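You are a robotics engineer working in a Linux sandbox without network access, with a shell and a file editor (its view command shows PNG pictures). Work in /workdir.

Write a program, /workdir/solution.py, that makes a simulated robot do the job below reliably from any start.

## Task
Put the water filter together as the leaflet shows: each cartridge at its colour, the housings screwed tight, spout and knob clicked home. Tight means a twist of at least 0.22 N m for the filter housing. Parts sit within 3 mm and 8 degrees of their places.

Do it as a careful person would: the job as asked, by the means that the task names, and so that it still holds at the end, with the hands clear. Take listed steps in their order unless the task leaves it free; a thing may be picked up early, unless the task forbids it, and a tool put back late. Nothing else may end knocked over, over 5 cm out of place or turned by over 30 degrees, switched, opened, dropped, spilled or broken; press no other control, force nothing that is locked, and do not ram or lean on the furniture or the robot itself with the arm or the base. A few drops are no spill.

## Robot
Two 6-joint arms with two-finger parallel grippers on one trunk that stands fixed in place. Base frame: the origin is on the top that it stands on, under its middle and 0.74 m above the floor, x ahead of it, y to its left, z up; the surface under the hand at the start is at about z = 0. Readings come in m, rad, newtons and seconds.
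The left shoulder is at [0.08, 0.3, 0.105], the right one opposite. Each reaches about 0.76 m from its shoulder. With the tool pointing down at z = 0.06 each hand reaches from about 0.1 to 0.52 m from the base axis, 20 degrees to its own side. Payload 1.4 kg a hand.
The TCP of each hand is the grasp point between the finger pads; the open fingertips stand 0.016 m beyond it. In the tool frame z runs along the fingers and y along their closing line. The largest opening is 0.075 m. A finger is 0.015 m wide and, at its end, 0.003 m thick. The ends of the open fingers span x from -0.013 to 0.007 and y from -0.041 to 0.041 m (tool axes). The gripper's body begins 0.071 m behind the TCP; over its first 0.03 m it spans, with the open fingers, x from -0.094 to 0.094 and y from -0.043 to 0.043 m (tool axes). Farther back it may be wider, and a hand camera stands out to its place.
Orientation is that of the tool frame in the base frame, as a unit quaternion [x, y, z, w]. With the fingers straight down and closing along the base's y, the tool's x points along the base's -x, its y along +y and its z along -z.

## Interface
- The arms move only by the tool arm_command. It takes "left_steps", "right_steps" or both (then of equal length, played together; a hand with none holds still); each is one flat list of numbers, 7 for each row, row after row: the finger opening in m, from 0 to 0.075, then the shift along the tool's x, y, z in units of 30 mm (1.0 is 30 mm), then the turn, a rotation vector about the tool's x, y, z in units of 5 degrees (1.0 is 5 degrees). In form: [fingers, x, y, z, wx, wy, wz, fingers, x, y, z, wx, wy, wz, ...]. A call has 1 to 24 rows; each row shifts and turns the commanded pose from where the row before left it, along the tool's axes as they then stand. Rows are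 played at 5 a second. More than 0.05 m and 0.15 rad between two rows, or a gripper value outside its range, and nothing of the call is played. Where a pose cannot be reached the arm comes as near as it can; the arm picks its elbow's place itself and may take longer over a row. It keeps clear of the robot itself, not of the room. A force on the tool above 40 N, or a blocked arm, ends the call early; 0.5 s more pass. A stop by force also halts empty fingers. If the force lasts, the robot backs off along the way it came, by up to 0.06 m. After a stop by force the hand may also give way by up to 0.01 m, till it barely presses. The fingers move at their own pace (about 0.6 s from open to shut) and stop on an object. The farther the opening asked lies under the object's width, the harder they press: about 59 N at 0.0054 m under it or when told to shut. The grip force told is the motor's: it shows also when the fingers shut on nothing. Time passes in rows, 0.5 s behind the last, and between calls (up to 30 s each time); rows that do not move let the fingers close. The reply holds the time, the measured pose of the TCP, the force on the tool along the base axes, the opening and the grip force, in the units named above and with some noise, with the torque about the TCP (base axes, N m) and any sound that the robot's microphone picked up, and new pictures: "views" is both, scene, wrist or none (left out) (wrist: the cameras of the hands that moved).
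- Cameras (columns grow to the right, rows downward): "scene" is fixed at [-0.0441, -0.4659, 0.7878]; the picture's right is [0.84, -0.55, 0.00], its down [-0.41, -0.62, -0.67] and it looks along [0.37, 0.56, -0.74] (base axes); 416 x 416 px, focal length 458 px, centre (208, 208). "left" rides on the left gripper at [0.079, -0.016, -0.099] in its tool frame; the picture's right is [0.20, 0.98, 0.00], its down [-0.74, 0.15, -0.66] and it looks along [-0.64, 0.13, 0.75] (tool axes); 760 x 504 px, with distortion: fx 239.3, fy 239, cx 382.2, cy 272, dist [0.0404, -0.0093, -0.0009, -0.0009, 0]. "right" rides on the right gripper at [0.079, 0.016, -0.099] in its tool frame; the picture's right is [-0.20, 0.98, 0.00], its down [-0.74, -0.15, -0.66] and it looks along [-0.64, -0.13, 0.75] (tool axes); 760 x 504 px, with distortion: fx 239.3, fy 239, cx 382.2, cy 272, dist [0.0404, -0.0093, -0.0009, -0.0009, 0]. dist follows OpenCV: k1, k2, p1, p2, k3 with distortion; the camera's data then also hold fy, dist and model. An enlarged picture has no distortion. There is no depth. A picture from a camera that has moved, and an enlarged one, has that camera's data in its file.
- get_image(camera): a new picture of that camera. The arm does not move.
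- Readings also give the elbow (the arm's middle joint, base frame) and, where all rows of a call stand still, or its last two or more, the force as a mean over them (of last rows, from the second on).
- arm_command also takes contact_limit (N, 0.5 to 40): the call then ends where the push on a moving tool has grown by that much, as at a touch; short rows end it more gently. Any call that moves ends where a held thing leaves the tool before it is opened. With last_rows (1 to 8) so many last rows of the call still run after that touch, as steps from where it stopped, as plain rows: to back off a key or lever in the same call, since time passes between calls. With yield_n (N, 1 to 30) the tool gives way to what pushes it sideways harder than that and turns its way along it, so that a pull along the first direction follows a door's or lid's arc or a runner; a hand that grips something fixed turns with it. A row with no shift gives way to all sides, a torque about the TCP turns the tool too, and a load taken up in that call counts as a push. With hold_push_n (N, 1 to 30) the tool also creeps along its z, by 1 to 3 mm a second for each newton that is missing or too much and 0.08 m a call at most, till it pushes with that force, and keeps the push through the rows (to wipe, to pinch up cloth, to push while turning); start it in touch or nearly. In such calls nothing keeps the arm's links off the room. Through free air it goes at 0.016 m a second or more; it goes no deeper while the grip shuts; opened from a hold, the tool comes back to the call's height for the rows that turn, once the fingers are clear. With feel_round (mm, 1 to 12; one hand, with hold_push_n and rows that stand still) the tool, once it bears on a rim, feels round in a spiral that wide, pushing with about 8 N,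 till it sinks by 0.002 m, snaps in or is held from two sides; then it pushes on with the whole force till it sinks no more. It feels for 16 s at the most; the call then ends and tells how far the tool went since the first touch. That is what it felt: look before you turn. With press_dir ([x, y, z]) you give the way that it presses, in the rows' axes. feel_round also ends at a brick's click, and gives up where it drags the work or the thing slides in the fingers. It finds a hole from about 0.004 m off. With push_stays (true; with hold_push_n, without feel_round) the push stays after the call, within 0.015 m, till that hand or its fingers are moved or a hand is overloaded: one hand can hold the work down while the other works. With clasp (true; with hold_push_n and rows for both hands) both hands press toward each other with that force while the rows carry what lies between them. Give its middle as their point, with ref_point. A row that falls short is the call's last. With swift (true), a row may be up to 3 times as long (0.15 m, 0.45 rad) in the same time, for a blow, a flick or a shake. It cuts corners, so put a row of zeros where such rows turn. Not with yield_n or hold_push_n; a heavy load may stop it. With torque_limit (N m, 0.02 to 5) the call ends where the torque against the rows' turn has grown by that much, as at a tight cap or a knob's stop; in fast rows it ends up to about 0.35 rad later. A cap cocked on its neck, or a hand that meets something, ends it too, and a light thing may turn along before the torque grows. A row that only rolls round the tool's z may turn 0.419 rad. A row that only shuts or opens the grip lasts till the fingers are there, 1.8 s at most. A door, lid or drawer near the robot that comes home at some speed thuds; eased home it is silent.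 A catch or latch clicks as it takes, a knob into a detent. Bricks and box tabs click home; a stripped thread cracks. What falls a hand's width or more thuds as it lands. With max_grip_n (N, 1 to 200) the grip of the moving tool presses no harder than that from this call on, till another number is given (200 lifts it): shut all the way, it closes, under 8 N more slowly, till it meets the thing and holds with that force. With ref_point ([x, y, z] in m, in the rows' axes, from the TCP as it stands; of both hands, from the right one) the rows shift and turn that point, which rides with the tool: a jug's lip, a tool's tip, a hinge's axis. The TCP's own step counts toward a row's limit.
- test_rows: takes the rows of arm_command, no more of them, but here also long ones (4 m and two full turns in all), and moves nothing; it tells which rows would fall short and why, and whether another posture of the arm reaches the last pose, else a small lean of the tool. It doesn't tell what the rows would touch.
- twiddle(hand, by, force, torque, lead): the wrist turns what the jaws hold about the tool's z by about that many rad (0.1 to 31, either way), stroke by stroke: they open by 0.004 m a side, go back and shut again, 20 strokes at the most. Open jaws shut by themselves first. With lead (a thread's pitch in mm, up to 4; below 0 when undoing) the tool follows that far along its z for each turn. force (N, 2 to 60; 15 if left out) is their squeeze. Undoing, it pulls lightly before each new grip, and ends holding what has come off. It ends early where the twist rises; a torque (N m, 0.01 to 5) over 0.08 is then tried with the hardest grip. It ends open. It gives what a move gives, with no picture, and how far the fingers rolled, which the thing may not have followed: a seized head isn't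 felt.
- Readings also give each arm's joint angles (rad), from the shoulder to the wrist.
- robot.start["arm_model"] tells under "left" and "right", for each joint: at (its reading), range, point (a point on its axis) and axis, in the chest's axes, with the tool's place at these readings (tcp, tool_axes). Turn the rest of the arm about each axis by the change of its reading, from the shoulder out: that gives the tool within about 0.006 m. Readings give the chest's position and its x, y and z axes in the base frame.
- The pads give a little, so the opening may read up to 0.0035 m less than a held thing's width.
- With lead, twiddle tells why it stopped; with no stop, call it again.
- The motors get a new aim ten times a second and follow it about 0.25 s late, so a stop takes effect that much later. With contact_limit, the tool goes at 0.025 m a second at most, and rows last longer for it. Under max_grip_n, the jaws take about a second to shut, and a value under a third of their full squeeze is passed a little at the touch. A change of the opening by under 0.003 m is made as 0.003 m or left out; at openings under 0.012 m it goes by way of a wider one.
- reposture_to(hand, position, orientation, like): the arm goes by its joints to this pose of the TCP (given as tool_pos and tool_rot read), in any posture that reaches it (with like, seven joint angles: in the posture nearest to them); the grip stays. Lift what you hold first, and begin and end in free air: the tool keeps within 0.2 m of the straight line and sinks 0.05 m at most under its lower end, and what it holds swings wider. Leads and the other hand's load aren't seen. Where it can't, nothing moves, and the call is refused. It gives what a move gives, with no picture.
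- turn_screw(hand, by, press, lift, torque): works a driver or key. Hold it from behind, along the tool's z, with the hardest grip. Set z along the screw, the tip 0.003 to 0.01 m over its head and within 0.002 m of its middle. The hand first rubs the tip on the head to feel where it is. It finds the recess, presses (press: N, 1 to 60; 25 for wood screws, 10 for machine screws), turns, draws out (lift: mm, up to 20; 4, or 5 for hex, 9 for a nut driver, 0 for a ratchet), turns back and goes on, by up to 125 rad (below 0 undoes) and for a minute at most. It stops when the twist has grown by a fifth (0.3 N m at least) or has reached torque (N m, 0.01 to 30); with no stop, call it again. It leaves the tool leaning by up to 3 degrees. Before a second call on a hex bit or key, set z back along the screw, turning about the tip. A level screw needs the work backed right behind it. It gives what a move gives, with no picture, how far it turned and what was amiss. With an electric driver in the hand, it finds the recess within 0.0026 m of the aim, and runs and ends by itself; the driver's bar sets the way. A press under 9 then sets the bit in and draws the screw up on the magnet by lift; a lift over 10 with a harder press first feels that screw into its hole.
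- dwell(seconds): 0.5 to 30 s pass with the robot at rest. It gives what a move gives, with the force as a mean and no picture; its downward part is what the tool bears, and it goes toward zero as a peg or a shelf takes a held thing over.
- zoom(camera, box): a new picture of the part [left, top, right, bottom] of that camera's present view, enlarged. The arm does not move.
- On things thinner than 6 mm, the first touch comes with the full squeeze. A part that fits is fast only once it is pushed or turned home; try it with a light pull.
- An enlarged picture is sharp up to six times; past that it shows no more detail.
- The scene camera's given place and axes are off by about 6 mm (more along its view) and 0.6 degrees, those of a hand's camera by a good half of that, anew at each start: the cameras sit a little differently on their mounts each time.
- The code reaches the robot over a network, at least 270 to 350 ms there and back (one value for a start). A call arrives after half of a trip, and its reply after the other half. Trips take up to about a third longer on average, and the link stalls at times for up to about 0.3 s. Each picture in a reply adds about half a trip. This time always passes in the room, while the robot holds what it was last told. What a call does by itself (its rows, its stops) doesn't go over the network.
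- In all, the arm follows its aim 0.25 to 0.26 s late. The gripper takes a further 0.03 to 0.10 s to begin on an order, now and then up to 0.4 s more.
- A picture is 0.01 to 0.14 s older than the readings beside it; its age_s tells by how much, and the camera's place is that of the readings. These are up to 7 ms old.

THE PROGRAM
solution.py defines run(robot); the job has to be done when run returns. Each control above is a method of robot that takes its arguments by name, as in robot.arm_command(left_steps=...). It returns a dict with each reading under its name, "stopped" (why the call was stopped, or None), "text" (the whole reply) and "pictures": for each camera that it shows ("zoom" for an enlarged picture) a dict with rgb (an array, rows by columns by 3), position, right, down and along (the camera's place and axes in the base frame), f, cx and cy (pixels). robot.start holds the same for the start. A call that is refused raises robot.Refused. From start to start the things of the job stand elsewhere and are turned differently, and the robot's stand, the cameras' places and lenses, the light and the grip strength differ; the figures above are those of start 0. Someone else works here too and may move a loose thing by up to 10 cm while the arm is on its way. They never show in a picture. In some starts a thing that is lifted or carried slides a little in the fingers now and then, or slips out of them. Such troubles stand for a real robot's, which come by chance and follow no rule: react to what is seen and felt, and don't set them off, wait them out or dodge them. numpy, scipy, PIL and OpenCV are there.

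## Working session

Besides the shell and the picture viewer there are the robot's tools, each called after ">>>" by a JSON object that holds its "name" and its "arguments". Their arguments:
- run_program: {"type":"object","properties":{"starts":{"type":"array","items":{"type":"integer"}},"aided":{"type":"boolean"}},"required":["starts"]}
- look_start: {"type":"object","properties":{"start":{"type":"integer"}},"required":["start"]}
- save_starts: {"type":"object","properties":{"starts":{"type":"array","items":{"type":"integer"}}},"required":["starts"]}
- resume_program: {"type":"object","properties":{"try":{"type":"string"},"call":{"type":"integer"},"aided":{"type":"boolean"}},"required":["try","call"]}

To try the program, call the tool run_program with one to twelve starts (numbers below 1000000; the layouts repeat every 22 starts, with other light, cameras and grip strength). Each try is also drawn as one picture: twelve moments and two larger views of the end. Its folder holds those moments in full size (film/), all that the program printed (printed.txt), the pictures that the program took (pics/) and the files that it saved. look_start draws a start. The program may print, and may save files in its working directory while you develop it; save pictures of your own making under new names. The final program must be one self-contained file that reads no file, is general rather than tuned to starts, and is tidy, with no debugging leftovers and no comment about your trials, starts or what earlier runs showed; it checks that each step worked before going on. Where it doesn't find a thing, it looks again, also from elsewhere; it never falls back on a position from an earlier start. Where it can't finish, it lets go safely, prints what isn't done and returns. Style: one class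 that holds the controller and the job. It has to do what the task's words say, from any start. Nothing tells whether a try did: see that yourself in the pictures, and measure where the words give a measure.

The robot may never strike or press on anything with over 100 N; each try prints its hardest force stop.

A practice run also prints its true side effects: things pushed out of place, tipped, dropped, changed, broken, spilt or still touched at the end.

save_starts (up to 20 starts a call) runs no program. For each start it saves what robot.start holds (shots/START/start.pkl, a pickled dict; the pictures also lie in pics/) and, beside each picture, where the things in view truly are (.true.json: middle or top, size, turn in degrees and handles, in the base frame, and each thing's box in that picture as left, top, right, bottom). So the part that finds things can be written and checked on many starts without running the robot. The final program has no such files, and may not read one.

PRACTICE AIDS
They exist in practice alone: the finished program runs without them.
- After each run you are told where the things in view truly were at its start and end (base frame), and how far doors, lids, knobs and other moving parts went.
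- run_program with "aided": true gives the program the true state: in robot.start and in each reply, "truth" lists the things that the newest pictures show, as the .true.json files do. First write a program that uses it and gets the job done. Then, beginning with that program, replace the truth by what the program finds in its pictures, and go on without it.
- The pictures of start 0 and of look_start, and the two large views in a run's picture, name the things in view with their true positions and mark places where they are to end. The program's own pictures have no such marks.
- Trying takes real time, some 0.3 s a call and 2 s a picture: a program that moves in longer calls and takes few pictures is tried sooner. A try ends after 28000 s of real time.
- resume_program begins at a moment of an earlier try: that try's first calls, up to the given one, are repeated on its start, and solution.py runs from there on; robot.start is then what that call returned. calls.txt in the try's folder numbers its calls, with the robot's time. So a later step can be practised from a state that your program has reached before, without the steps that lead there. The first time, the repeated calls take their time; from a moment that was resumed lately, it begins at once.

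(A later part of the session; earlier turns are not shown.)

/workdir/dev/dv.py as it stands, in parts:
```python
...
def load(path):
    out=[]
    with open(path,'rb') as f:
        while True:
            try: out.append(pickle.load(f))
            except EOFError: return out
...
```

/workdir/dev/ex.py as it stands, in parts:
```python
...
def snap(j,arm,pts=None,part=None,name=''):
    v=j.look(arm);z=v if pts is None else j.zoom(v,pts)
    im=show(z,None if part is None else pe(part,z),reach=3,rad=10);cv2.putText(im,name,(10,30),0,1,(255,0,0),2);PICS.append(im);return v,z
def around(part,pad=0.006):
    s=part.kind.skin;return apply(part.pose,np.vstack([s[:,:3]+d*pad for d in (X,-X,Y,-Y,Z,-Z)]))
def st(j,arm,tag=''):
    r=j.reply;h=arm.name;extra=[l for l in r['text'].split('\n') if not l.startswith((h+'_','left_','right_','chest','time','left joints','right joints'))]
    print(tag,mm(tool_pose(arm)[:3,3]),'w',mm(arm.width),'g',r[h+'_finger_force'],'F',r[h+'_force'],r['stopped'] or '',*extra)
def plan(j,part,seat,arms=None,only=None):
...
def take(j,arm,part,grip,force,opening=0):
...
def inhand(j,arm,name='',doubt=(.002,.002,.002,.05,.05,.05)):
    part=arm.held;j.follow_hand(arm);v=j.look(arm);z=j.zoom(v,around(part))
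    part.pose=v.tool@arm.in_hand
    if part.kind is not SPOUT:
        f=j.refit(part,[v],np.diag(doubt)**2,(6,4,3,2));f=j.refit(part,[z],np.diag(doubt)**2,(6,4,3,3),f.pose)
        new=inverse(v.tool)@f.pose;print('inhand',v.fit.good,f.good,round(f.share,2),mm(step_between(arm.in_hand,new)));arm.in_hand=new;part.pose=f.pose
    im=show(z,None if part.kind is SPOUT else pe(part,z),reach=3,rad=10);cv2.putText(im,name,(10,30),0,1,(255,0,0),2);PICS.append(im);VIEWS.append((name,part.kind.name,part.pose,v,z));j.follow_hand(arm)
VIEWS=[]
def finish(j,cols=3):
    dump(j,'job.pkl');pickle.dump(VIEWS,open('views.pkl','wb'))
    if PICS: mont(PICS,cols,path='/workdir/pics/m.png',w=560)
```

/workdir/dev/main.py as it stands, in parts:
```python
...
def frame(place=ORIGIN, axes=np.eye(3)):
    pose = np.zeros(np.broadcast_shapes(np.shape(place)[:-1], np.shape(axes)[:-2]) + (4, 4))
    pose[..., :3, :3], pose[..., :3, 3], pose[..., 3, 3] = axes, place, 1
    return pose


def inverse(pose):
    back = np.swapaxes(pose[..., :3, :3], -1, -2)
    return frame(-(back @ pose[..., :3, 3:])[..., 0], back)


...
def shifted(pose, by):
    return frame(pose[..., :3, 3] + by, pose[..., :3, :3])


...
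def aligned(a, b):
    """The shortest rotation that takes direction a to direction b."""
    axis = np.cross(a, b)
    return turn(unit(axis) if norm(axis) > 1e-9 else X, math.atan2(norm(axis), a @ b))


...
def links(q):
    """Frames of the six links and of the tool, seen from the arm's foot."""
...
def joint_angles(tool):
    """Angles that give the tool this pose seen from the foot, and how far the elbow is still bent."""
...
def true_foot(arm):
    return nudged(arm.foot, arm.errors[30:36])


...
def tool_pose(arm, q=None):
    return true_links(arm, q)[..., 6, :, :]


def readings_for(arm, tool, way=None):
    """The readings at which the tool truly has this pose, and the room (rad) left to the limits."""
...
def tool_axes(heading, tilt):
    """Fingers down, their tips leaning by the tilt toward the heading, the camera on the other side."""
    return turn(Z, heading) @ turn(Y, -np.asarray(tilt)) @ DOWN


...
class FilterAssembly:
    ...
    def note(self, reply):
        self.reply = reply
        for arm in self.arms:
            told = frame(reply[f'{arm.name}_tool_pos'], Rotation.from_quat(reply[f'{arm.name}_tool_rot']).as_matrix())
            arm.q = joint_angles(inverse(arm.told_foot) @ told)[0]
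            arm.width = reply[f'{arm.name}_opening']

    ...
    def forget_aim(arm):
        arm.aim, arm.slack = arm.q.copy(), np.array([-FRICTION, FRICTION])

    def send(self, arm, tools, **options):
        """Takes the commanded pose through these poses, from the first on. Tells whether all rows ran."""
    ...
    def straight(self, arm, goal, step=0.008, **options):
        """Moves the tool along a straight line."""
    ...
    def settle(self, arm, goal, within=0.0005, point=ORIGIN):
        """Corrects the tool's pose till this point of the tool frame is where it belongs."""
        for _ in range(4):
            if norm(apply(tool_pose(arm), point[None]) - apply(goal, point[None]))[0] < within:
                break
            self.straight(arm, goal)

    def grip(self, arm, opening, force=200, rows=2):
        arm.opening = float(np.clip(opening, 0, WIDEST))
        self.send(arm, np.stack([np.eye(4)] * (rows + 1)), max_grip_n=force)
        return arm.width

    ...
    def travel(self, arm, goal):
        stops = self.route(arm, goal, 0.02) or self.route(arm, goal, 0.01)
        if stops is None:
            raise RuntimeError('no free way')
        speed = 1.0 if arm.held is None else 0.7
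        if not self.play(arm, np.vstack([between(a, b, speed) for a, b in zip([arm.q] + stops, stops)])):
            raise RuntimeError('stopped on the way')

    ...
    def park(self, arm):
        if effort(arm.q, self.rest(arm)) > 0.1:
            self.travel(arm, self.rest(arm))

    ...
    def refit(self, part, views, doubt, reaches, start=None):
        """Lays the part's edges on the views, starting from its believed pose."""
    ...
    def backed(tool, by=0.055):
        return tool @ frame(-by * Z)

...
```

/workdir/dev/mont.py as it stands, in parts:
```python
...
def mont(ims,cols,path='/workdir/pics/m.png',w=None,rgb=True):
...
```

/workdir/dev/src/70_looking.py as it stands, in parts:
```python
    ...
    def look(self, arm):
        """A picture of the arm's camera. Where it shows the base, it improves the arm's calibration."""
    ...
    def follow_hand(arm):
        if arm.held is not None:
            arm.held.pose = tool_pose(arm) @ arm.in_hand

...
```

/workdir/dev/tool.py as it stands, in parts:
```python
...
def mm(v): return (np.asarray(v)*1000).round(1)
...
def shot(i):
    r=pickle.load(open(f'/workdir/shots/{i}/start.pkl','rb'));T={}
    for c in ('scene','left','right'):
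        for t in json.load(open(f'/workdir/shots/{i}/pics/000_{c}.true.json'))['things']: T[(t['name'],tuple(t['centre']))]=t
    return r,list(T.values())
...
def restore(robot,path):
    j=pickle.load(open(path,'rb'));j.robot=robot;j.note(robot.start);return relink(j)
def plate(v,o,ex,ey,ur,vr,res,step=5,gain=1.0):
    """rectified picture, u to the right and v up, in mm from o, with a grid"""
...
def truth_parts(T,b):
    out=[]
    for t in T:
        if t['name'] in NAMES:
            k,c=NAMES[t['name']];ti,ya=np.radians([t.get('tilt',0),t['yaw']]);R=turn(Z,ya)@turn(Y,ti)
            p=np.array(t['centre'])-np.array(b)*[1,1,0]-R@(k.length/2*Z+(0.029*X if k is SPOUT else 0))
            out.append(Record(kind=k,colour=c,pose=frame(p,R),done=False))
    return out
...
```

View /workdir/pics/m.png

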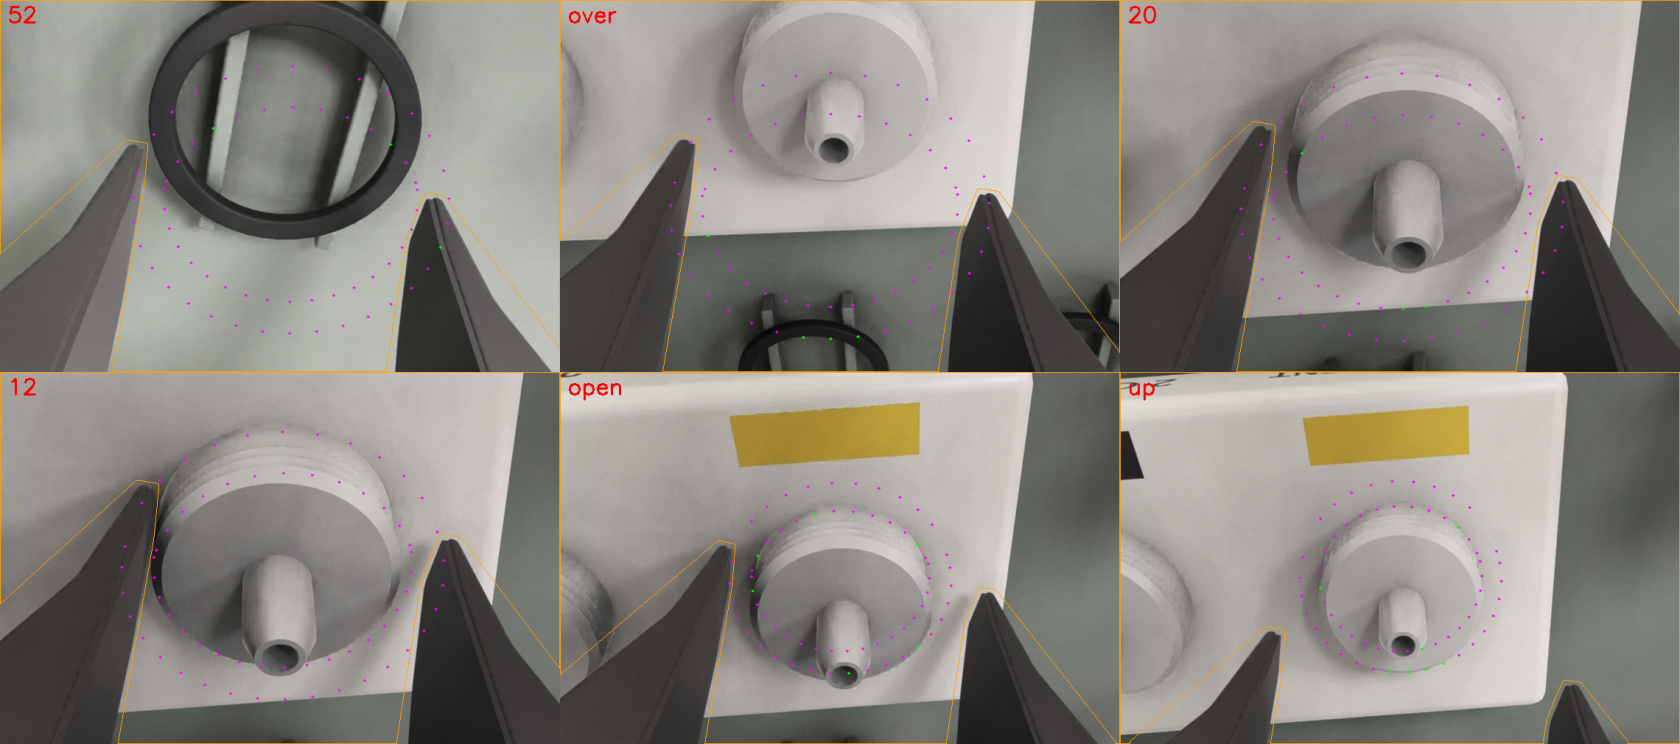

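```bash
cd /workdir/dev; cat > /tmp/p.py <<'E'
import sys; sys.path.insert(0,'/workdir/dev')
from ex import *
V=pickle.load(open('/workdir/runs/014_start8/views.pkl','rb'))
n,k,pose,v,z=V[0]
a=plate(z,np.array([.136,.194,.023]),X,Y,(-35,35),(-35,35),.1,step=2,gain=1.5)
n,k,pose,v,z=V[1]
b=plate(z,np.array([0,.12,NECK_TOP]),X,Y,(-35,35),(-35,35),.1,step=2,gain=1.)
mont([a,b],2,path='/workdir/pics/m.png',w=800)
E
python3 /tmp/p.py; python3 -c "
import json
for t in json.load(open('/workdir/shots/8/pics/000_scene.true.json'))['things']: print(t)" | cut -c1-330
```

```text
{'name': 'housing seal', 'centre': [0.415, 0.29, 0.021], 'size': [0.056, 0.056, 0.004], 'yaw': -90.0, 'tilt': 0, 'foot_top_z': [0.019, 0.023], 'box': [201, 140, 227, 160]}
{'name': 'sediment cartridge', 'centre': [0.216, 0.329, 0.055], 'size': [0.036, 0.036, 0.09], 'yaw': 89.0, 'tilt': 0, 'foot_top_z': [0.01, 0.1], 'box': [110, 143, 133, 185]}
{'name': 'housing seal', 'centre': [0.415, 0.198, 0.021], 'size': [0.056, 0.056, 0.004], 'yaw': -90.0, 'tilt': 0, 'foot_top_z': [0.019, 0.023], 'box': [224, 167, 251, 189]}
{'name': 'carbon cartridge', 'centre': [0.342, 0.396, 0.055], 'size': [0.036, 0.036, 0.09], 'yaw': 93.0, 'tilt': 0, 'foot_top_z': [0.01, 0.1], 'box': [150, 101, 170, 142]}
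{'name': 'housing seal', 'centre': [0.415, 0.106, 0.021], 'size': [0.056, 0.056, 0.004], 'yaw': -90.0, 'tilt': 0, 'foot_top_z': [0.019, 0.023], 'box': [249, 197, 277, 220]}
{'name': 'ceramic cartridge', 'centre': [0.219, 0.428, 0.055], 'size': [0.036, 0.036, 0.09], 'yaw': 101.0, 'tilt': 0, 'foot_top_z': [0.01, 0.1], 'box': [94, 113, 114, 154]}
{'name': 'filter housing', 'centre': [0.245, -0.13, 0.066], 'size': [0.054, 0.054, 0.112], 'yaw': -90.0, 'tilt': 0, 'foot_top_z': [0.01, 0.122], 'box': [244, 309, 283, 367]}
{'name': 'filter housing', 'centre': [0.245, -0.22, 0.066], 'size': [0.054, 0.054, 0.112], 'yaw': -90.0, 'tilt': 0, 'foot_top_z': [0.01, 0.122], 'box': [275, 357, 303, 409]}
{'name': 'filter housing', 'centre': [0.34, -0.175, 0.066], 'size': [0.054, 0.054, 0.112], 'yaw': -90.0, 'tilt': 0, 'foot_top_z': [0.01, 0.122], 'box': [305, 302, 348, 352]}
{'name': 'filter spout', 'centre': [0.43, -0.098, 0.087], 'size': [0.076, 0.018, 0.153], 'yaw': -90.0, 'tilt': 4, 'foot_top_z': [0.008, 0.166], 'box': [318, 235, 365, 272]}
{'name': 'flow knob', 'centre': [0.501, 0.069, 0.021], 'size': [0.026, 0.026, 0.022], 'yaw': 6.0, 'tilt': 0, 'foot_top_z': [0.01, 0.032], 'box': [301, 195, 315, 211]}
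{'name': 'grey filter board', 'centre': [0.355, 0.095, 0.014], 'size': [0.72, 0.33, 0.028], 'yaw': -90.0, 'tilt': 0, 'foot_top_z': [0.0, 0.028], 'box': [91, 97, 407, 416]}
{'name': 'water filter base', 'centre': [0.28, 0.095, 0.046], 'size': [0.33, 0.1, 0.071], 'yaw': -90.0, 'tilt': 0, 'foot_top_z': [0.01, 0.081], 'box': [145, 169, 280, 324]}
{'name': 'leaflet', 'centre': [0.643, 0.167, 0.133], 'size': [0.42, 0.193, 0.265], 'yaw': -87.0, 'tilt': 0, 'foot_top_z': [0.0, 0.265], 'box': [242, 0, 416, 237]}
```

View /workdir/pics/m.png

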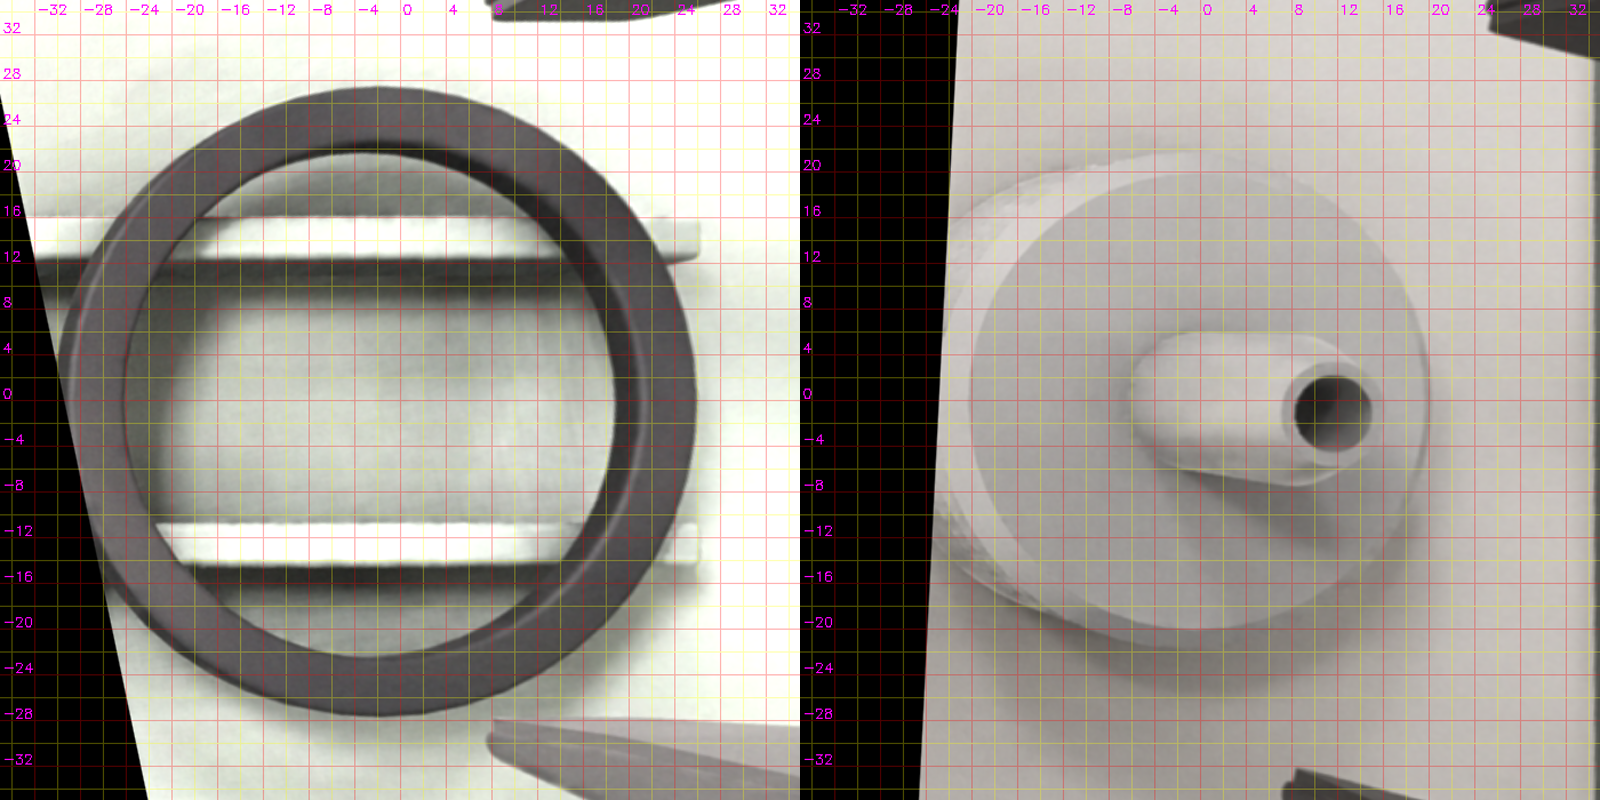

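```bash
cd /workdir && cat > solution.py <<'E'
import sys; sys.path.insert(0,'/workdir/dev')
from ex import *
def run(robot):
    robot=Log(robot);j=restore(robot,'/workdir/runs/010_start8/job.pkl');L,R=j.arms
    j.parts=truth_parts(shot(8)[1],[.28,.095,0]);j.unsurveyed=[]
    try:
        part=j.parts[0];seat=frame(NECKS[0]+0.006*Z)
        arm,g,g2=plan(j,part,seat,only=lambda h,t:t==0)
        take(j,arm,part,g,200,0.047)
        snap(j,arm,around(part),part,'47')
        j.travel(arm,readings_for(arm,shifted(seat@g2,0.045*Z))[0]);st(j,arm,'over');j.look(arm)
        def to(k,h):
            p=part.pose.copy();goal=frame(NECKS[k]+h*Z,aligned(p[:3,2],Z)@p[:3,:3])@inverse(arm.in_hand)
            j.straight(arm,goal,0.004);j.settle(arm,goal);j.follow_hand(arm);st(j,arm,h)
        to(0,0.02);snap(j,arm,around(part),part,'20')
        to(0,0.014);snap(j,arm,around(part),part,'14')
        j.grip(arm,0.058,200,3);arm.held=None;part.pose=frame(NECKS[0]);snap(j,arm,around(part,.02),part,'open')
        j.straight(arm,shifted(tool_pose(arm),0.05*Z));snap(j,arm,around(part,.02),part,'up')
        # wall pinch
        part=j.parts[2];R0=tool_axes(0,0)
        tool=frame(part.pose[:3,3]+0.025*Y+0.015*Z,R0)@frame(-0.0015*X);arm.opening=0.02
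        j.travel(arm,readings_for(arm,j.backed(tool,0.05))[0]);j.look(arm)
        j.straight(arm,j.backed(tool,0.02));j.straight(arm,tool,0.005);j.settle(arm,tool)
        j.grip(arm,0,15,6);st(j,arm,'pinch');arm.in_hand=inverse(tool_pose(arm))@part.pose;arm.held=part
        j.straight(arm,shifted(tool_pose(arm),0.03*Z),0.006);inhand(j,arm,'wall')
        j.follow_hand(arm);j.travel(arm,readings_for(arm,frame(NECKS[1]+0.045*Z,part.pose[:3,:3])@inverse(arm.in_hand))[0]);inhand(j,arm,'over')
        to(1,0.025);j.look(arm);to(1,0.0185);snap(j,arm,around(part),part,'18')
        j.grip(arm,0.014,200,3);arm.held=None;part.pose=frame(NECKS[1])
        j.straight(arm,shifted(tool_pose(arm),0.04*Z));snap(j,arm,around(part,.02),part,'up')
    finally: finish(j)
E
```

```text
(no output)
```

>>> {"name": "resume_program", "arguments": {"try": "010_start8", "call": 36}}

```text
start 8: the program ran to its end; ended at 192 s after 62 calls; force stops 0; side effects: none; picture: runs/015_start8/film.png
truly, at the start (base frame, m): housing seal middle [0.415, 0.29, 0.021], turned -90.0 degrees; sediment cartridge middle [0.216, 0.329, 0.055], turned 89.0 degrees; housing seal middle [0.415, 0.198, 0.021], turned -90.0 degrees; carbon cartridge middle [0.342, 0.396, 0.055], turned 93.0 degrees; housing seal middle [0.415, 0.106, 0.021], turned -90.0 degrees; ceramic cartridge middle [0.219, 0.428, 0.055], turned 101.0 degrees; filter housing middle [0.245, -0.13, 0.066], turned -90.0 degrees; filter housing middle [0.245, -0.22, 0.066], turned -90.0 degrees; filter housing middle [0.34, -0.175, 0.066], turned -90.0 degrees; filter spout middle [0.43, -0.098, 0.087], turned -90.0 degrees; flow knob middle [0.501, 0.069, 0.021], turned 6.0 degrees; grey filter board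 middle [0.355, 0.095, 0.014], turned -90.0 degrees; water filter base middle [0.28, 0.095, 0.046], turned -90.0 degrees; leaflet middle [0.643, 0.167, 0.133], turned -87.0 degrees
truly, at the end (base frame, m): housing seal middle [0.416, 0.289, 0.021], turned -88.0 degrees; sediment cartridge middle [0.216, 0.329, 0.055], turned 89.0 degrees; housing seal middle [0.28, 0.132, 0.048], turned -89.0 degrees; carbon cartridge middle [0.342, 0.396, 0.055], turned 93.0 degrees; housing seal middle [0.415, 0.106, 0.021], turned -90.0 degrees; ceramic cartridge middle [0.219, 0.428, 0.055], turned 100.0 degrees; filter housing middle [0.245, -0.13, 0.066], turned -90.0 degrees; filter housing middle [0.34, -0.175, 0.066], turned -90.0 degrees; filter spout middle [0.43, -0.099, 0.087], turned -90.0 degrees; flow knob middle [0.501, 0.069, 0.021], turned 6.0 degrees; water filter base middle [0.28, 0.095, 0.046], turned -90.0 degrees; grey filter board middle [0.355, 0.095, 0.014], turned -90.0 degrees; leaflet middle [0.643, 0.167, 0.133], turned -87.0 degrees
plan 0.58 left [0.002 0.   ]
refit 30 38 0.61 [-0.2 -0.  -1.3 -0.6  1.3  0. ]
err [-0.3 -0.3  0.5  0.2 -1.2  0.6] [ 0.2 -0.2  0.   0.2 -1.  -0.1]
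shut [136.4 194.9  29.9] w 47.1 g 1.2 F [-1.4, 0.9, 0.5] 
lift [136.5 195.6  58. ] w 46.9 g 0.0 F [-0.5, 0.5, -1.6] 
over [  1.7 120.4 109.9] w 46.9 g 0.0 F [2.2, -0.2, 1.1] 
0.02 [  1.3 119.8  77.4] w 46.9 g 0.1 F [1.7, -1.4, -0.3] 
0.014 [  1.8 120.5  72. ] w 46.9 g 0.1 F [-2.5, 1.6, -0.7] 
pinch [136.3 127.7  34.1] w 5.1 g 17.4 F [1.6, 0.0, 0.5] 
inhand 41 35 0.74 [ -1.4  -0.7   1.5  31.3 -19.1  -0. ]
inhand 202 36 0.77 [-0.1 -0.   0.2  1.8 -2.3 -0. ]
0.025 [-0.  63.1 88.2] w 5.1 g 17.9 F [1.7, -0.7, 0.3] 
0.0185 [ 0.2 63.3 81.6] w 5.1 g 17.4 F [1.4, -0.3, 0.7]
```

View /workdir/pics/m.png

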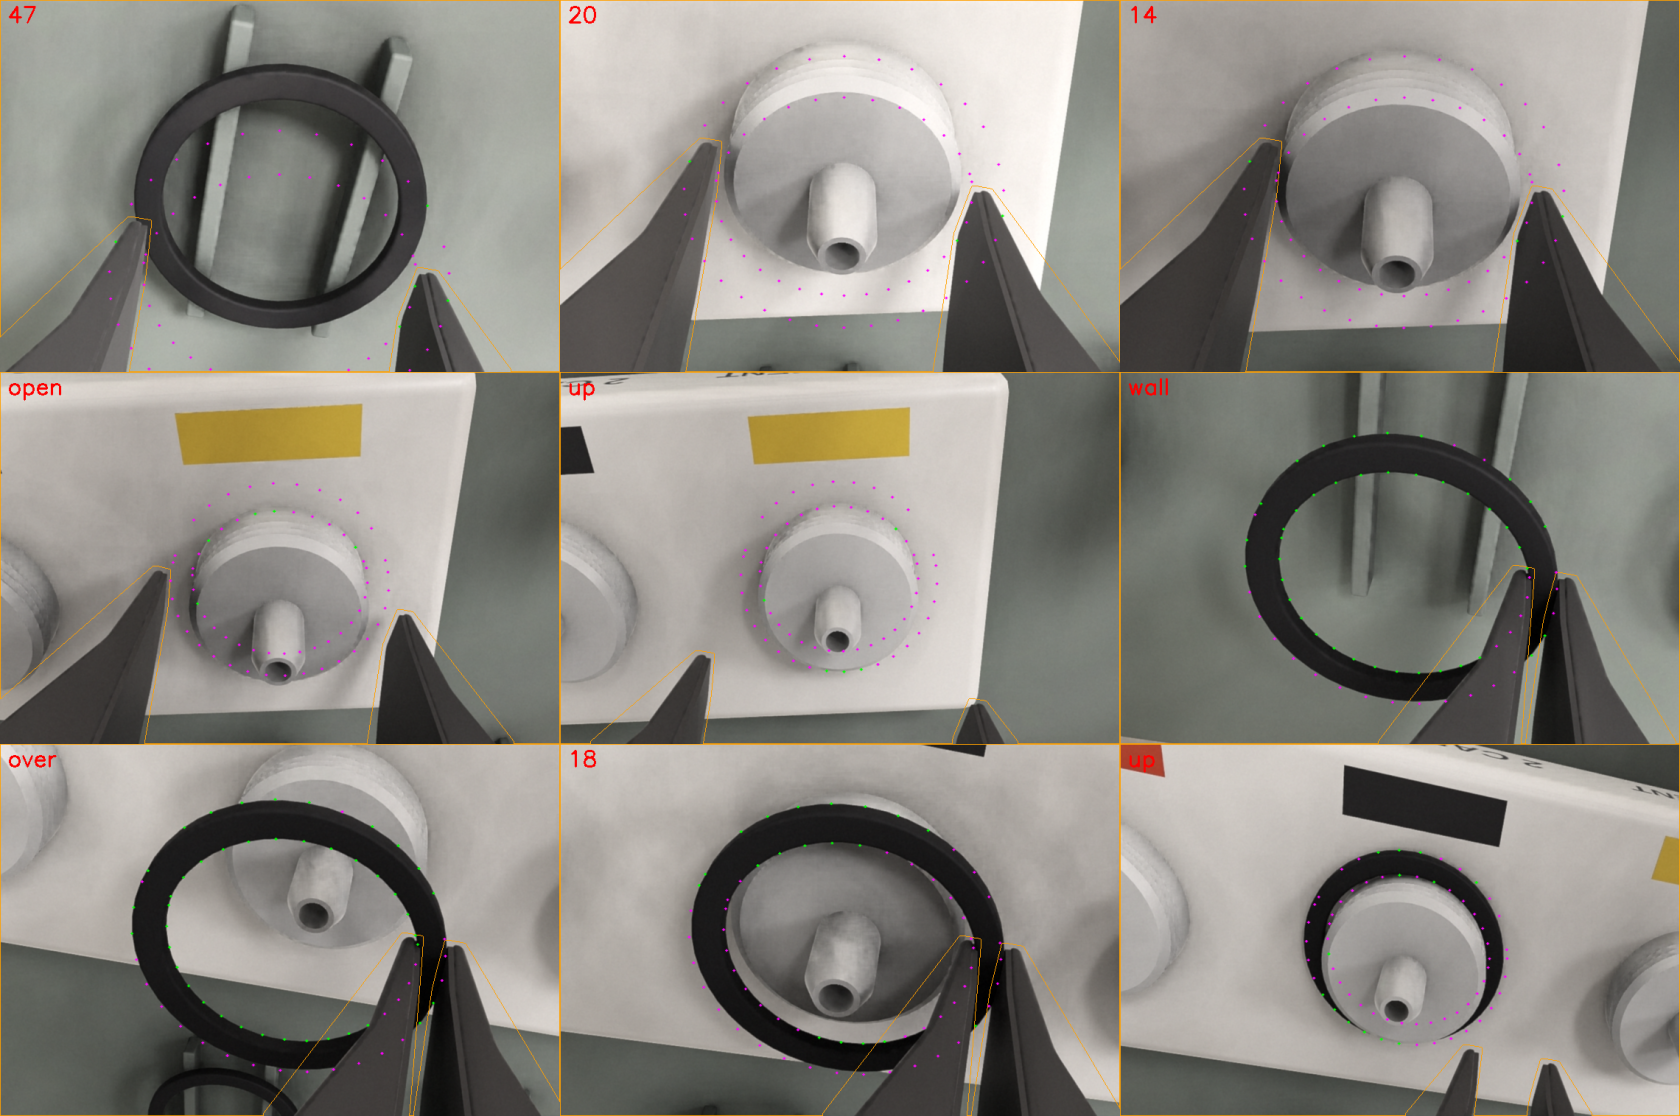

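```bash
cd /workdir && cat >> dev/ex.py <<'E'
def to(j,arm,place,step=0.004,settle=True,tag='',**o):
    part=arm.held;j.follow_hand(arm);p=part.pose.copy();goal=frame(place,aligned(p[:3,2],Z)@p[:3,:3])@inverse(arm.in_hand)
    j.straight(arm,goal,step,**o)
    if settle: j.settle(arm,goal,point=arm.in_hand[:3,3])
    j.follow_hand(arm);print('   part',mm(part.pose[:3,3]),mm(part.pose[:2,2]),end=' ');st(j,arm,tag)
def push(j,arm,dz,step=0.002,tag='push',**o):
    """relative move of the commanded pose"""
    t=true_foot(arm)@links(arm.aim)[6];n=int(abs(dz)/step)+1
    tools=np.array([shifted(t,k*dz/n*Z) for k in range(n+1)]+[shifted(t,dz*Z)]*2)
    ok=j.send(arm,tools,**o);arm.aim=joint_angles(inverse(true_foot(arm))@tools[-1])[0]
    if not ok: j.forget_aim(arm)
    j.follow_hand(arm)
    if arm.held: print('   part',mm(arm.held.pose[:3,3]),end=' ')
    st(j,arm,tag)
def release(j,arm,op,back=0.05):
    j.follow_hand(arm);j.grip(arm,op,200,3);arm.held=None;j.straight(arm,j.backed(tool_pose(arm),back))
E
cat > solution.py <<'E'
import sys; sys.path.insert(0,'/workdir/dev')
from ex import *
def run(robot):
    robot=Log(robot);j=restore(robot,'/workdir/runs/015_start8/job.pkl');L,R=j.arms
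    try:
        part=j.parts[3];seat=frame(NECKS[1]+0.016*Z)
        arm,g,g2=plan(j,part,seat,only=lambda h,t:(h>0.07))
        take(j,arm,part,g,30)
        inhand(j,arm,'cart')
        j.travel(arm,readings_for(arm,shifted(seat@g2,0.035*Z))[0]);inhand(j,arm,'over')
        to(j,arm,seat[:3,3]+0.022*Z);inhand(j,arm,'22')
        to(j,arm,seat[:3,3]+0.016*Z,settle=False,pressing=True)
        for k in range(7): push(j,arm,-0.004)
        snap(j,arm,around(part),part,'down')
        push(j,arm,0.008)
        release(j,arm,0.055);part.pose=seat;snap(j,arm,around(part),part,'up')
    finally: finish(j)
E
```

```text
(no output)
```

>>> {"name": "resume_program", "arguments": {"try": "015_start8", "call": 98}}

```text
start 8: the program ran to its end; ended at 247 s after 35 calls; force stops 0; side effects: none; picture: runs/016_start8/film.png
truly, at the start (base frame, m): housing seal middle [0.415, 0.29, 0.021], turned -90.0 degrees; sediment cartridge middle [0.216, 0.329, 0.055], turned 89.0 degrees; housing seal middle [0.415, 0.198, 0.021], turned -90.0 degrees; carbon cartridge middle [0.342, 0.396, 0.055], turned 93.0 degrees; housing seal middle [0.415, 0.106, 0.021], turned -90.0 degrees; ceramic cartridge middle [0.219, 0.428, 0.055], turned 101.0 degrees; filter housing middle [0.245, -0.13, 0.066], turned -90.0 degrees; filter housing middle [0.245, -0.22, 0.066], turned -90.0 degrees; filter housing middle [0.34, -0.175, 0.066], turned -90.0 degrees; filter spout middle [0.43, -0.098, 0.087], turned -90.0 degrees; flow knob middle [0.501, 0.069, 0.021], turned 6.0 degrees; grey filter board middle [0.355, 0.095, 0.014], turned -90.0 degrees; water filter base middle [0.28, 0.095, 0.046], turned -90.0 degrees; leaflet middle [0.643, 0.167, 0.133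], turned -87.0 degrees
truly, at the end (base frame, m): housing seal middle [0.416, 0.289, 0.021], turned -88.0 degrees; sediment cartridge middle [0.216, 0.329, 0.055], turned 89.0 degrees; housing seal middle [0.28, 0.132, 0.048], turned -89.0 degrees; carbon cartridge middle [0.281, 0.133, 0.107], turned 46.0 degrees; housing seal middle [0.415, 0.106, 0.021], turned -90.0 degrees; ceramic cartridge middle [0.219, 0.428, 0.055], turned 101.0 degrees; filter housing middle [0.245, -0.13, 0.066], turned -90.0 degrees; filter housing middle [0.245, -0.22, 0.066], turned -90.0 degrees; filter housing middle [0.34, -0.175, 0.066], turned -90.0 degrees; filter spout middle [0.43, -0.099, 0.087], turned -90.0 degrees; flow knob middle [0.501, 0.069, 0.021], turned 6.0 degrees; water filter base middle [0.28, 0.095, 0.046], turned -90.0 degrees; grey filter board middle [0.355, 0.095, 0.014], turned -90.0 degrees; leaflet middle [0.643, 0.167, 0.133], turned -87.0 degrees
plan 0.75 left [0.076  0.2618]
refit 25 66 0.96 [ 0.2  0.1 -1.4 -1.2  1.1 -0. ]
err [ 0.7 -0.6  0.4 -7.8 -1.6 -2.3] [-1.  -0.2 -1.1  0.3  2.3 -2.8]
shut [ 61.7 301.   85.6] w 34.4 g 28.3 F [1.6, 1.1, 0.2] 
lift [ 62.  300.4 113.3] w 34.4 g 28.7 F [-0.7, -0.5, -2.6] 
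inhand 19 51 0.89 [ 1.1 -0.1  1.5  3.6 33.5 -0.9]
inhand 205 46 0.81 [-0.  -0.   0.1  0.3  1.  -0.1]
   part [-0.  37.7 83.7] [-1.6  0.2]  [ -2.7  38.8 162.5] w 34.4 g 28.8 F [0.6, 0.8, -2.6] 
inhand 211 48 0.84 [-0.   0.  -0.   0.2 -0.5 -0.1]
   part [ 0.1 38.5 78.1] [-4.5  0.5]  [ -2.8  39.6 156.9] w 34.4 g 28.3 F [0.7, -0.3, 2.3] 
   part [ 0.1 38.5 74.8] push [ -2.7  39.7 153.6] w 34.4 g 28.7 F [1.9, -1.1, 1.0] 
   part [ 0.5 38.5 70.7] push [ -2.3  39.6 149.5] w 34.4 g 28.6 F [1.2, -1.6, 0.3] 
   part [ 0.4 38.6 66.4] push [ -2.3  39.5 145.2] w 34.4 g 27.9 F [1.9, -2.0, 1.6] 
   part [ 0.7 38.5 62.8] push [ -2.   39.5 141.6] w 34.4 g 27.9 F [3.1, -1.2, 0.9] 
   part [ 0.5 38.  59.4] push [ -2.2  39.1 138.2] w 34.4 g 28.4 F [2.5, -1.5, 3.8] 
   part [ 0.3 37.8 59.1] push [ -2.7  39.1 137.9] w 34.4 g 28.2 F [1.4, -0.5, 4.4] 
   part [ 0.4 38.  59.1] push [ -3.1  39.6 137.9] w 34.4 g 28.8 F [0.8, 0.1, 8.5] 
   part [ 0.9 37.8 60.5] push [ -2.8  39.5 139.3] w 34.4 g 28.4 F [-1.3, 0.7, -0.2]
```

View /workdir/pics/m.png

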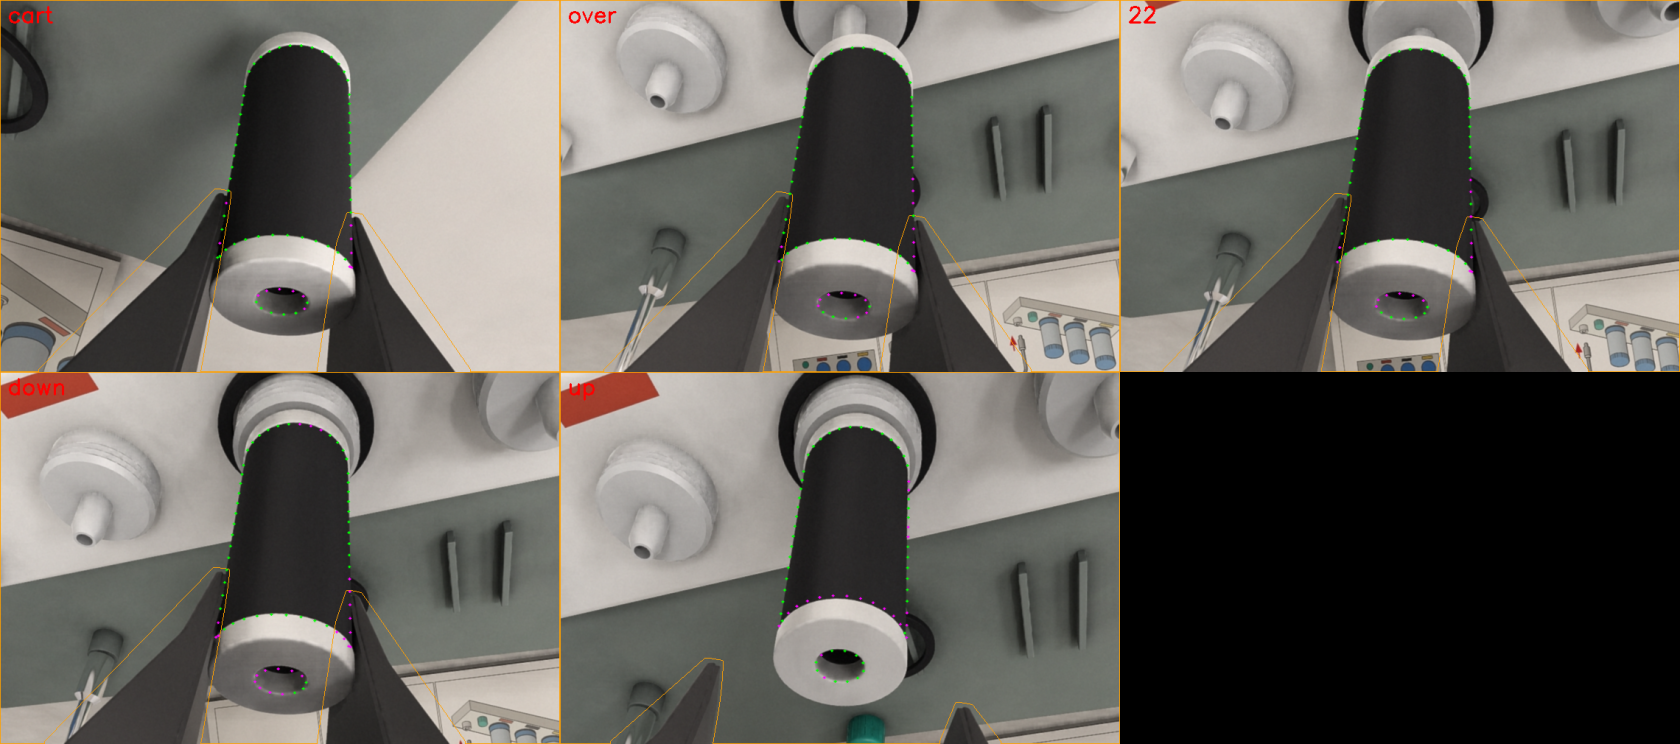

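```bash
cd /workdir && cat > solution.py <<'E'
import sys; sys.path.insert(0,'/workdir/dev')
from ex import *
def run(robot):
    robot=Log(robot);j=restore(robot,'/workdir/runs/016_start8/job.pkl');L,R=j.arms
    try:
        part=j.parts[8];seat=frame(NECKS[1]+0.004*Z)
        c=j.parts[3];keep=c.pose;c.pose=None
        arm,g,g2=plan(j,part,seat,only=lambda h,t:(h>0.07));c.pose=keep
        take(j,arm,part,g,30)
        inhand(j,arm,'hous')
        j.travel(arm,readings_for(arm,shifted(seat@g2,0.12*Z))[0]);inhand(j,arm,'over')
        to(j,arm,seat[:3,3]+0.108*Z);inhand(j,arm,'108')
        to(j,arm,seat[:3,3]+0.03*Z,0.006);inhand(j,arm,'30')
        to(j,arm,seat[:3,3]+0.016*Z)
        for k in range(6): push(j,arm,-0.004)
        snap(j,arm,around(part),part,'down')
        push(j,arm,0.006)
        release(j,arm,0.072);inh=part.pose;v,z=snap(j,arm,around(part),part,'up')
        f=j.refit(part,[z],np.diag([.003]*3+[.03]*3)**2,(8,6,4,3));print(mm(f.pose[:3,3]),mm(f.pose[:3,2]));part.pose=f.pose
        VIEWS.append(('up','housing',part.pose,v,z))
    finally: finish(j)
E
```

```text
(no output)
```

>>> {"name": "resume_program", "arguments": {"try": "016_start8", "call": 133}}

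```text
start 8: the program ran to its end; ended at 328 s after 47 calls; force stops 0; side effects: none; picture: runs/017_start8/film.png
truly, at the start (base frame, m): housing seal middle [0.415, 0.29, 0.021], turned -90.0 degrees; sediment cartridge middle [0.216, 0.329, 0.055], turned 89.0 degrees; housing seal middle [0.415, 0.198, 0.021], turned -90.0 degrees; carbon cartridge middle [0.342, 0.396, 0.055], turned 93.0 degrees; housing seal middle [0.415, 0.106, 0.021], turned -90.0 degrees; ceramic cartridge middle [0.219, 0.428, 0.055], turned 101.0 degrees; filter housing middle [0.245, -0.13, 0.066], turned -90.0 degrees; filter housing middle [0.245, -0.22, 0.066], turned -90.0 degrees; filter housing middle [0.34, -0.175, 0.066], turned -90.0 degrees; filter spout middle [0.43, -0.098, 0.087], turned -90.0 degrees; flow knob middle [0.501, 0.069, 0.021], turned 6.0 degrees; grey filter board middle [0.355, 0.095, 0.014], turned -90.0 degrees; water filter base middle [0.28, 0.095, 0.046], turned -90.0 degrees; leaflet middle [0.643, 0.167, 0.133], turned -87.0 degrees
truly, at the end (base frame, m): housing seal middle [0.416, 0.289, 0.021], turned -88.0 degrees; sediment cartridge middle [0.216, 0.329, 0.055], turned 89.0 degrees; housing seal middle [0.28, 0.132, 0.048], turned -89.0 degrees; carbon cartridge middle [0.28, 0.133, 0.107], turned 44.0 degrees; housing seal middle [0.415, 0.106, 0.021], turned -90.0 degrees; ceramic cartridge middle [0.219, 0.428, 0.055], turned 100.0 degrees; filter housing middle [0.245, -0.13, 0.066], turned -90.0 degrees; filter housing middle [0.245, -0.22, 0.066], turned -90.0 degrees; filter housing middle [0.28, 0.133, 0.115], turned -90.0 degrees; filter spout middle [0.43, -0.099, 0.087], turned -90.0 degrees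; flow knob middle [0.501, 0.069, 0.021], turned 6.0 degrees; water filter base middle [0.28, 0.095, 0.046], turned -90.0 degrees; grey filter board middle [0.355, 0.095, 0.014], turned -90.0 degrees; leaflet middle [0.643, 0.167, 0.133], turned -87.0 degrees
plan 0.75 right [0.1    1.0472]
refit 34 36 0.43 [ 0.5  2.6 -0.8 -3.9  1.5 -0. ]
err [-0.6 -0.   0.2  1.8  3.   3.4] [ 0.5  0.5  0.5  1.2 -1.3 -0.9]
shut [  60.1 -267.1  111.5] w 52.6 g 27.8 F [0.5, -0.8, 0.4] 
lift [  59.4 -268.4  138. ] w 52.6 g 27.1 F [0.0, 0.1, -2.8] 
inhand 67 31 0.49 [ -0.1   0.3  -0.3 -15.7  81.7  27.9]
inhand 10 35 0.55 [ 0.1  1.3 -0.  -6.8 10.1 13.7]
   part [ -0.1  37.  155.9] [1.1 5.8]  [ -7.6  31.1 257.7] w 52.6 g 27.5 F [-1.3, -2.9, -2.9] 
inhand 8 34 0.52 [-0.  -0.1  0.1 -0.  -2.2  0.3]
   part [-0.5 37.9 79.6] [0.5 3.1]  [ -8.   31.8 181.3] w 52.6 g 28.0 F [0.8, 1.6, -2.0] 
inhand 23 24 0.41 [  1.2  -0.4  -1.7   9.6   8.4 -21.7]
   part [ 0.4 38.7 66.8] [-1.6 -2.9]  [ -5.   32.  168.8] w 52.6 g 27.3 F [1.0, 1.8, 0.2] 
   part [-1.2 35.5 60.9] push [ -6.1  29.9 163. ] w 52.6 g 27.4 F [0.5, 0.5, 0.4] 
   part [-1.1 37.  60.7] push [ -5.9  30.6 162.8] w 52.6 g 26.8 F [0.6, 1.2, 1.8] 
   part [-1.4 38.7 59.9] push [ -6.6  31.5 161.9] w 52.6 g 27.9 F [0.9, 1.0, 2.2] 
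   part [ 0.3 39.9 59.7] push [ -5.5  31.8 161.6] w 52.6 g 27.5 F [0.0, 0.2, 2.3] 
   part [ 0.8 42.1 59.2] push [ -5.5  32.9 161. ] w 52.6 g 27.6 F [-0.1, 0.3, 3.1] 
   part [ 1.4 43.8 59.2] push [ -5.3  33.6 160.9] w 52.6 g 27.5 F [0.2, -1.2, 2.5] 
   part [ 2.4 44.9 59.7] push [ -3.4  34.1 161.3] w 52.6 g 27.8 F [0.2, -1.5, 0.1] 
[ 2.6 43.4 58.2] [ -8.7 -26.1 999.6]
```

View /workdir/pics/m.png

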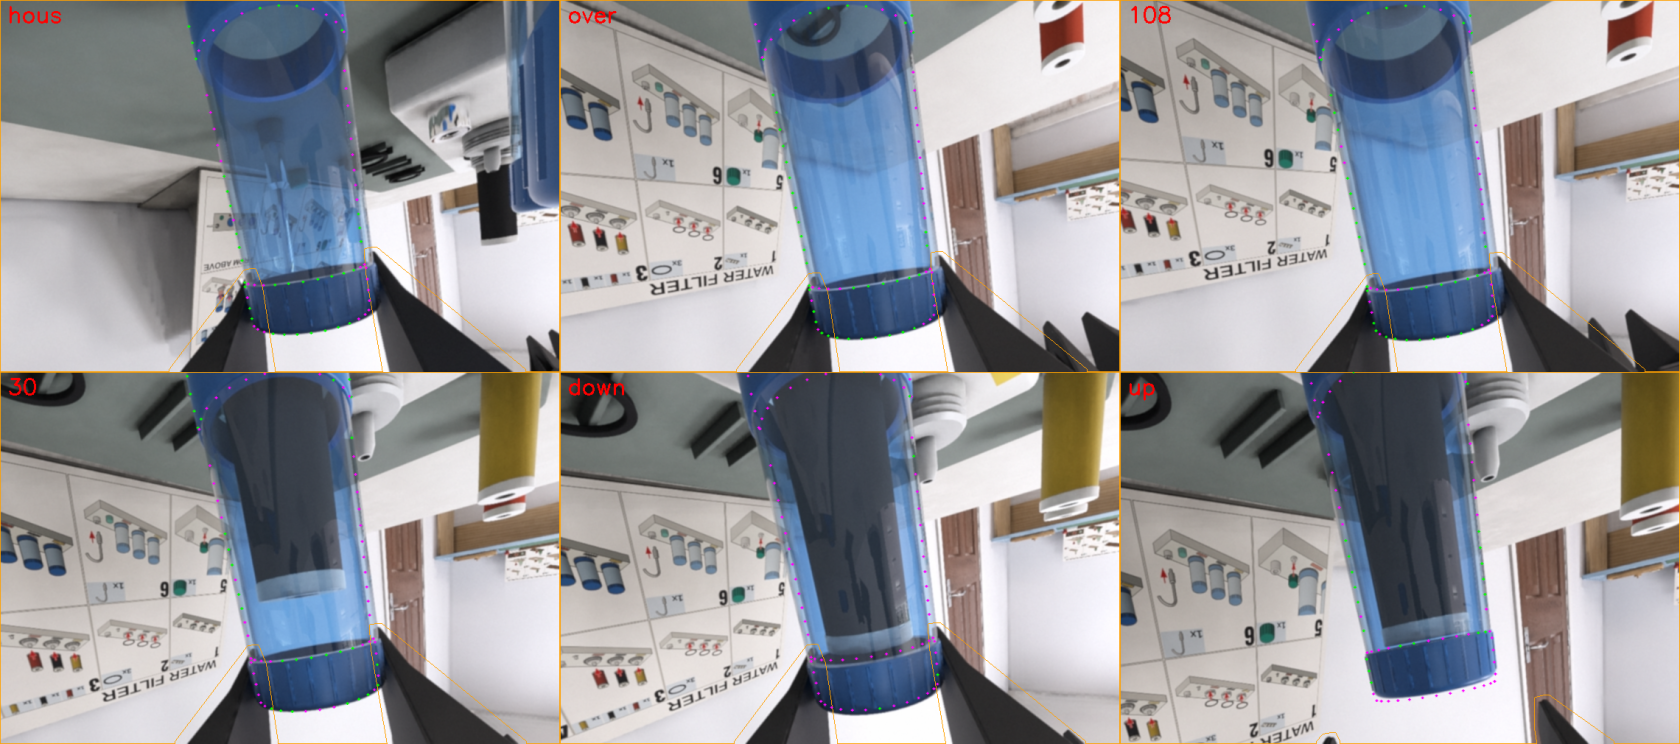

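```bash
cd /workdir && cat > solution.py <<'E'
import sys; sys.path.insert(0,'/workdir/dev')
from ex import *
def run(robot):
    robot=Log(robot);j=restore(robot,'/workdir/runs/017_start8/job.pkl');L,R=j.arms
    try:
        part=j.parts[8];part.pose=frame(NECKS[1]+0.0135*Z)
        j.park(R);arm=L;arm.opening=0.07
        tool=frame(NECKS[1]*[1,1,0]+0.163*Z,tool_axes(-0.6,0))
        print(readings_for(arm,tool))
        j.travel(arm,readings_for(arm,frame(tool[:3,3]+0.04*Z,tool_axes(-0.6,0.2)))[0]);v,z=snap(j,arm,around(part),part,'above');VIEWS.append(('above','housing',part.pose,v,z))
        j.straight(arm,tool,0.005);j.settle(arm,tool);st(j,arm,'at')
        for k in range(4):
            j.note(robot.twiddle(hand='left',by=6.28,force=15,torque=0.3,lead=3));j.forget_aim(arm);arm.opening=arm.width;st(j,arm,'tw');print(j.reply['left_ft_torque'],j.reply['time'])
            v,z=snap(j,arm,around(part),part,'tw');VIEWS.append(('tw','housing',part.pose,v,z))
            if j.reply['stopped']: break
    finally: finish(j)
E
```

```text
(no output)
```

>>> {"name": "resume_program", "arguments": {"try": "017_start8", "call": 180}}

```text
start 8: the program crashed; ended at 337 s after 2 calls; force stops 0; side effects: none; picture: runs/018_start8/film.png
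truly, at the start (base frame, m): housing seal middle [0.415, 0.29, 0.021], turned -90.0 degrees; sediment cartridge middle [0.216, 0.329, 0.055], turned 89.0 degrees; housing seal middle [0.415, 0.198, 0.021], turned -90.0 degrees; carbon cartridge middle [0.342, 0.396, 0.055], turned 93.0 degrees; housing seal middle [0.415, 0.106, 0.021], turned -90.0 degrees; ceramic cartridge middle [0.219, 0.428, 0.055], turned 101.0 degrees; filter housing middle [0.245, -0.13, 0.066], turned -90.0 degrees; filter housing middle [0.245, -0.22, 0.066], turned -90.0 degrees; filter housing middle [0.34, -0.175, 0.066], turned -90.0 degrees; filter spout middle [0.43, -0.098, 0.087], turned -90.0 degrees; flow knob middle [0.501, 0.069, 0.021], turned 6.0 degrees; grey filter board middle [0.355, 0.095, 0.014], turned -90.0 degrees; water filter base middle [0.28, 0.095, 0.046], turned -90.0 degrees; leaflet middle [0.643, 0.167, 0.133], turned -87.0 degrees
truly, at the end (base frame, m): housing seal middle [0.416, 0.289, 0.021], turned -88.0 degrees; sediment cartridge middle [0.216, 0.329, 0.055], turned 89.0 degrees; housing seal middle [0.28, 0.132, 0.048], turned -89.0 degrees; carbon cartridge middle [0.28, 0.133, 0.107], turned 44.0 degrees; housing seal middle [0.415, 0.106, 0.021], turned -90.0 degrees; ceramic cartridge middle [0.219, 0.428, 0.055], turned 100.0 degrees; filter housing middle [0.245, -0.13, 0.066], turned -90.0 degrees; filter housing middle [0.245, -0.22, 0.066], turned -90.0 degrees; filter housing middle [0.28, 0.133, 0.115], turned -90.0 degrees; filter spout middle [0.43, -0.099, 0.087], turned -90.0 degrees; flow knob middle [0.501, 0.069, 0.021], turned 6.0 degrees
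Traceback (most recent call last):
  File "solution.py", line 7, in run
    j.park(R);arm=L;arm.opening=0.07
    ~~~~~~^^^
  File "/workdir/dev/main.py", line 796, in park
    self.travel(arm, self.rest(arm))
    ~~~~~~~~~~~^^^^^^^^^^^^^^^^^^^^^
  File "/workdir/dev/main.py", line 786, in travel
    raise RuntimeError('stopped on the way')
RuntimeError: stopped on the way
```

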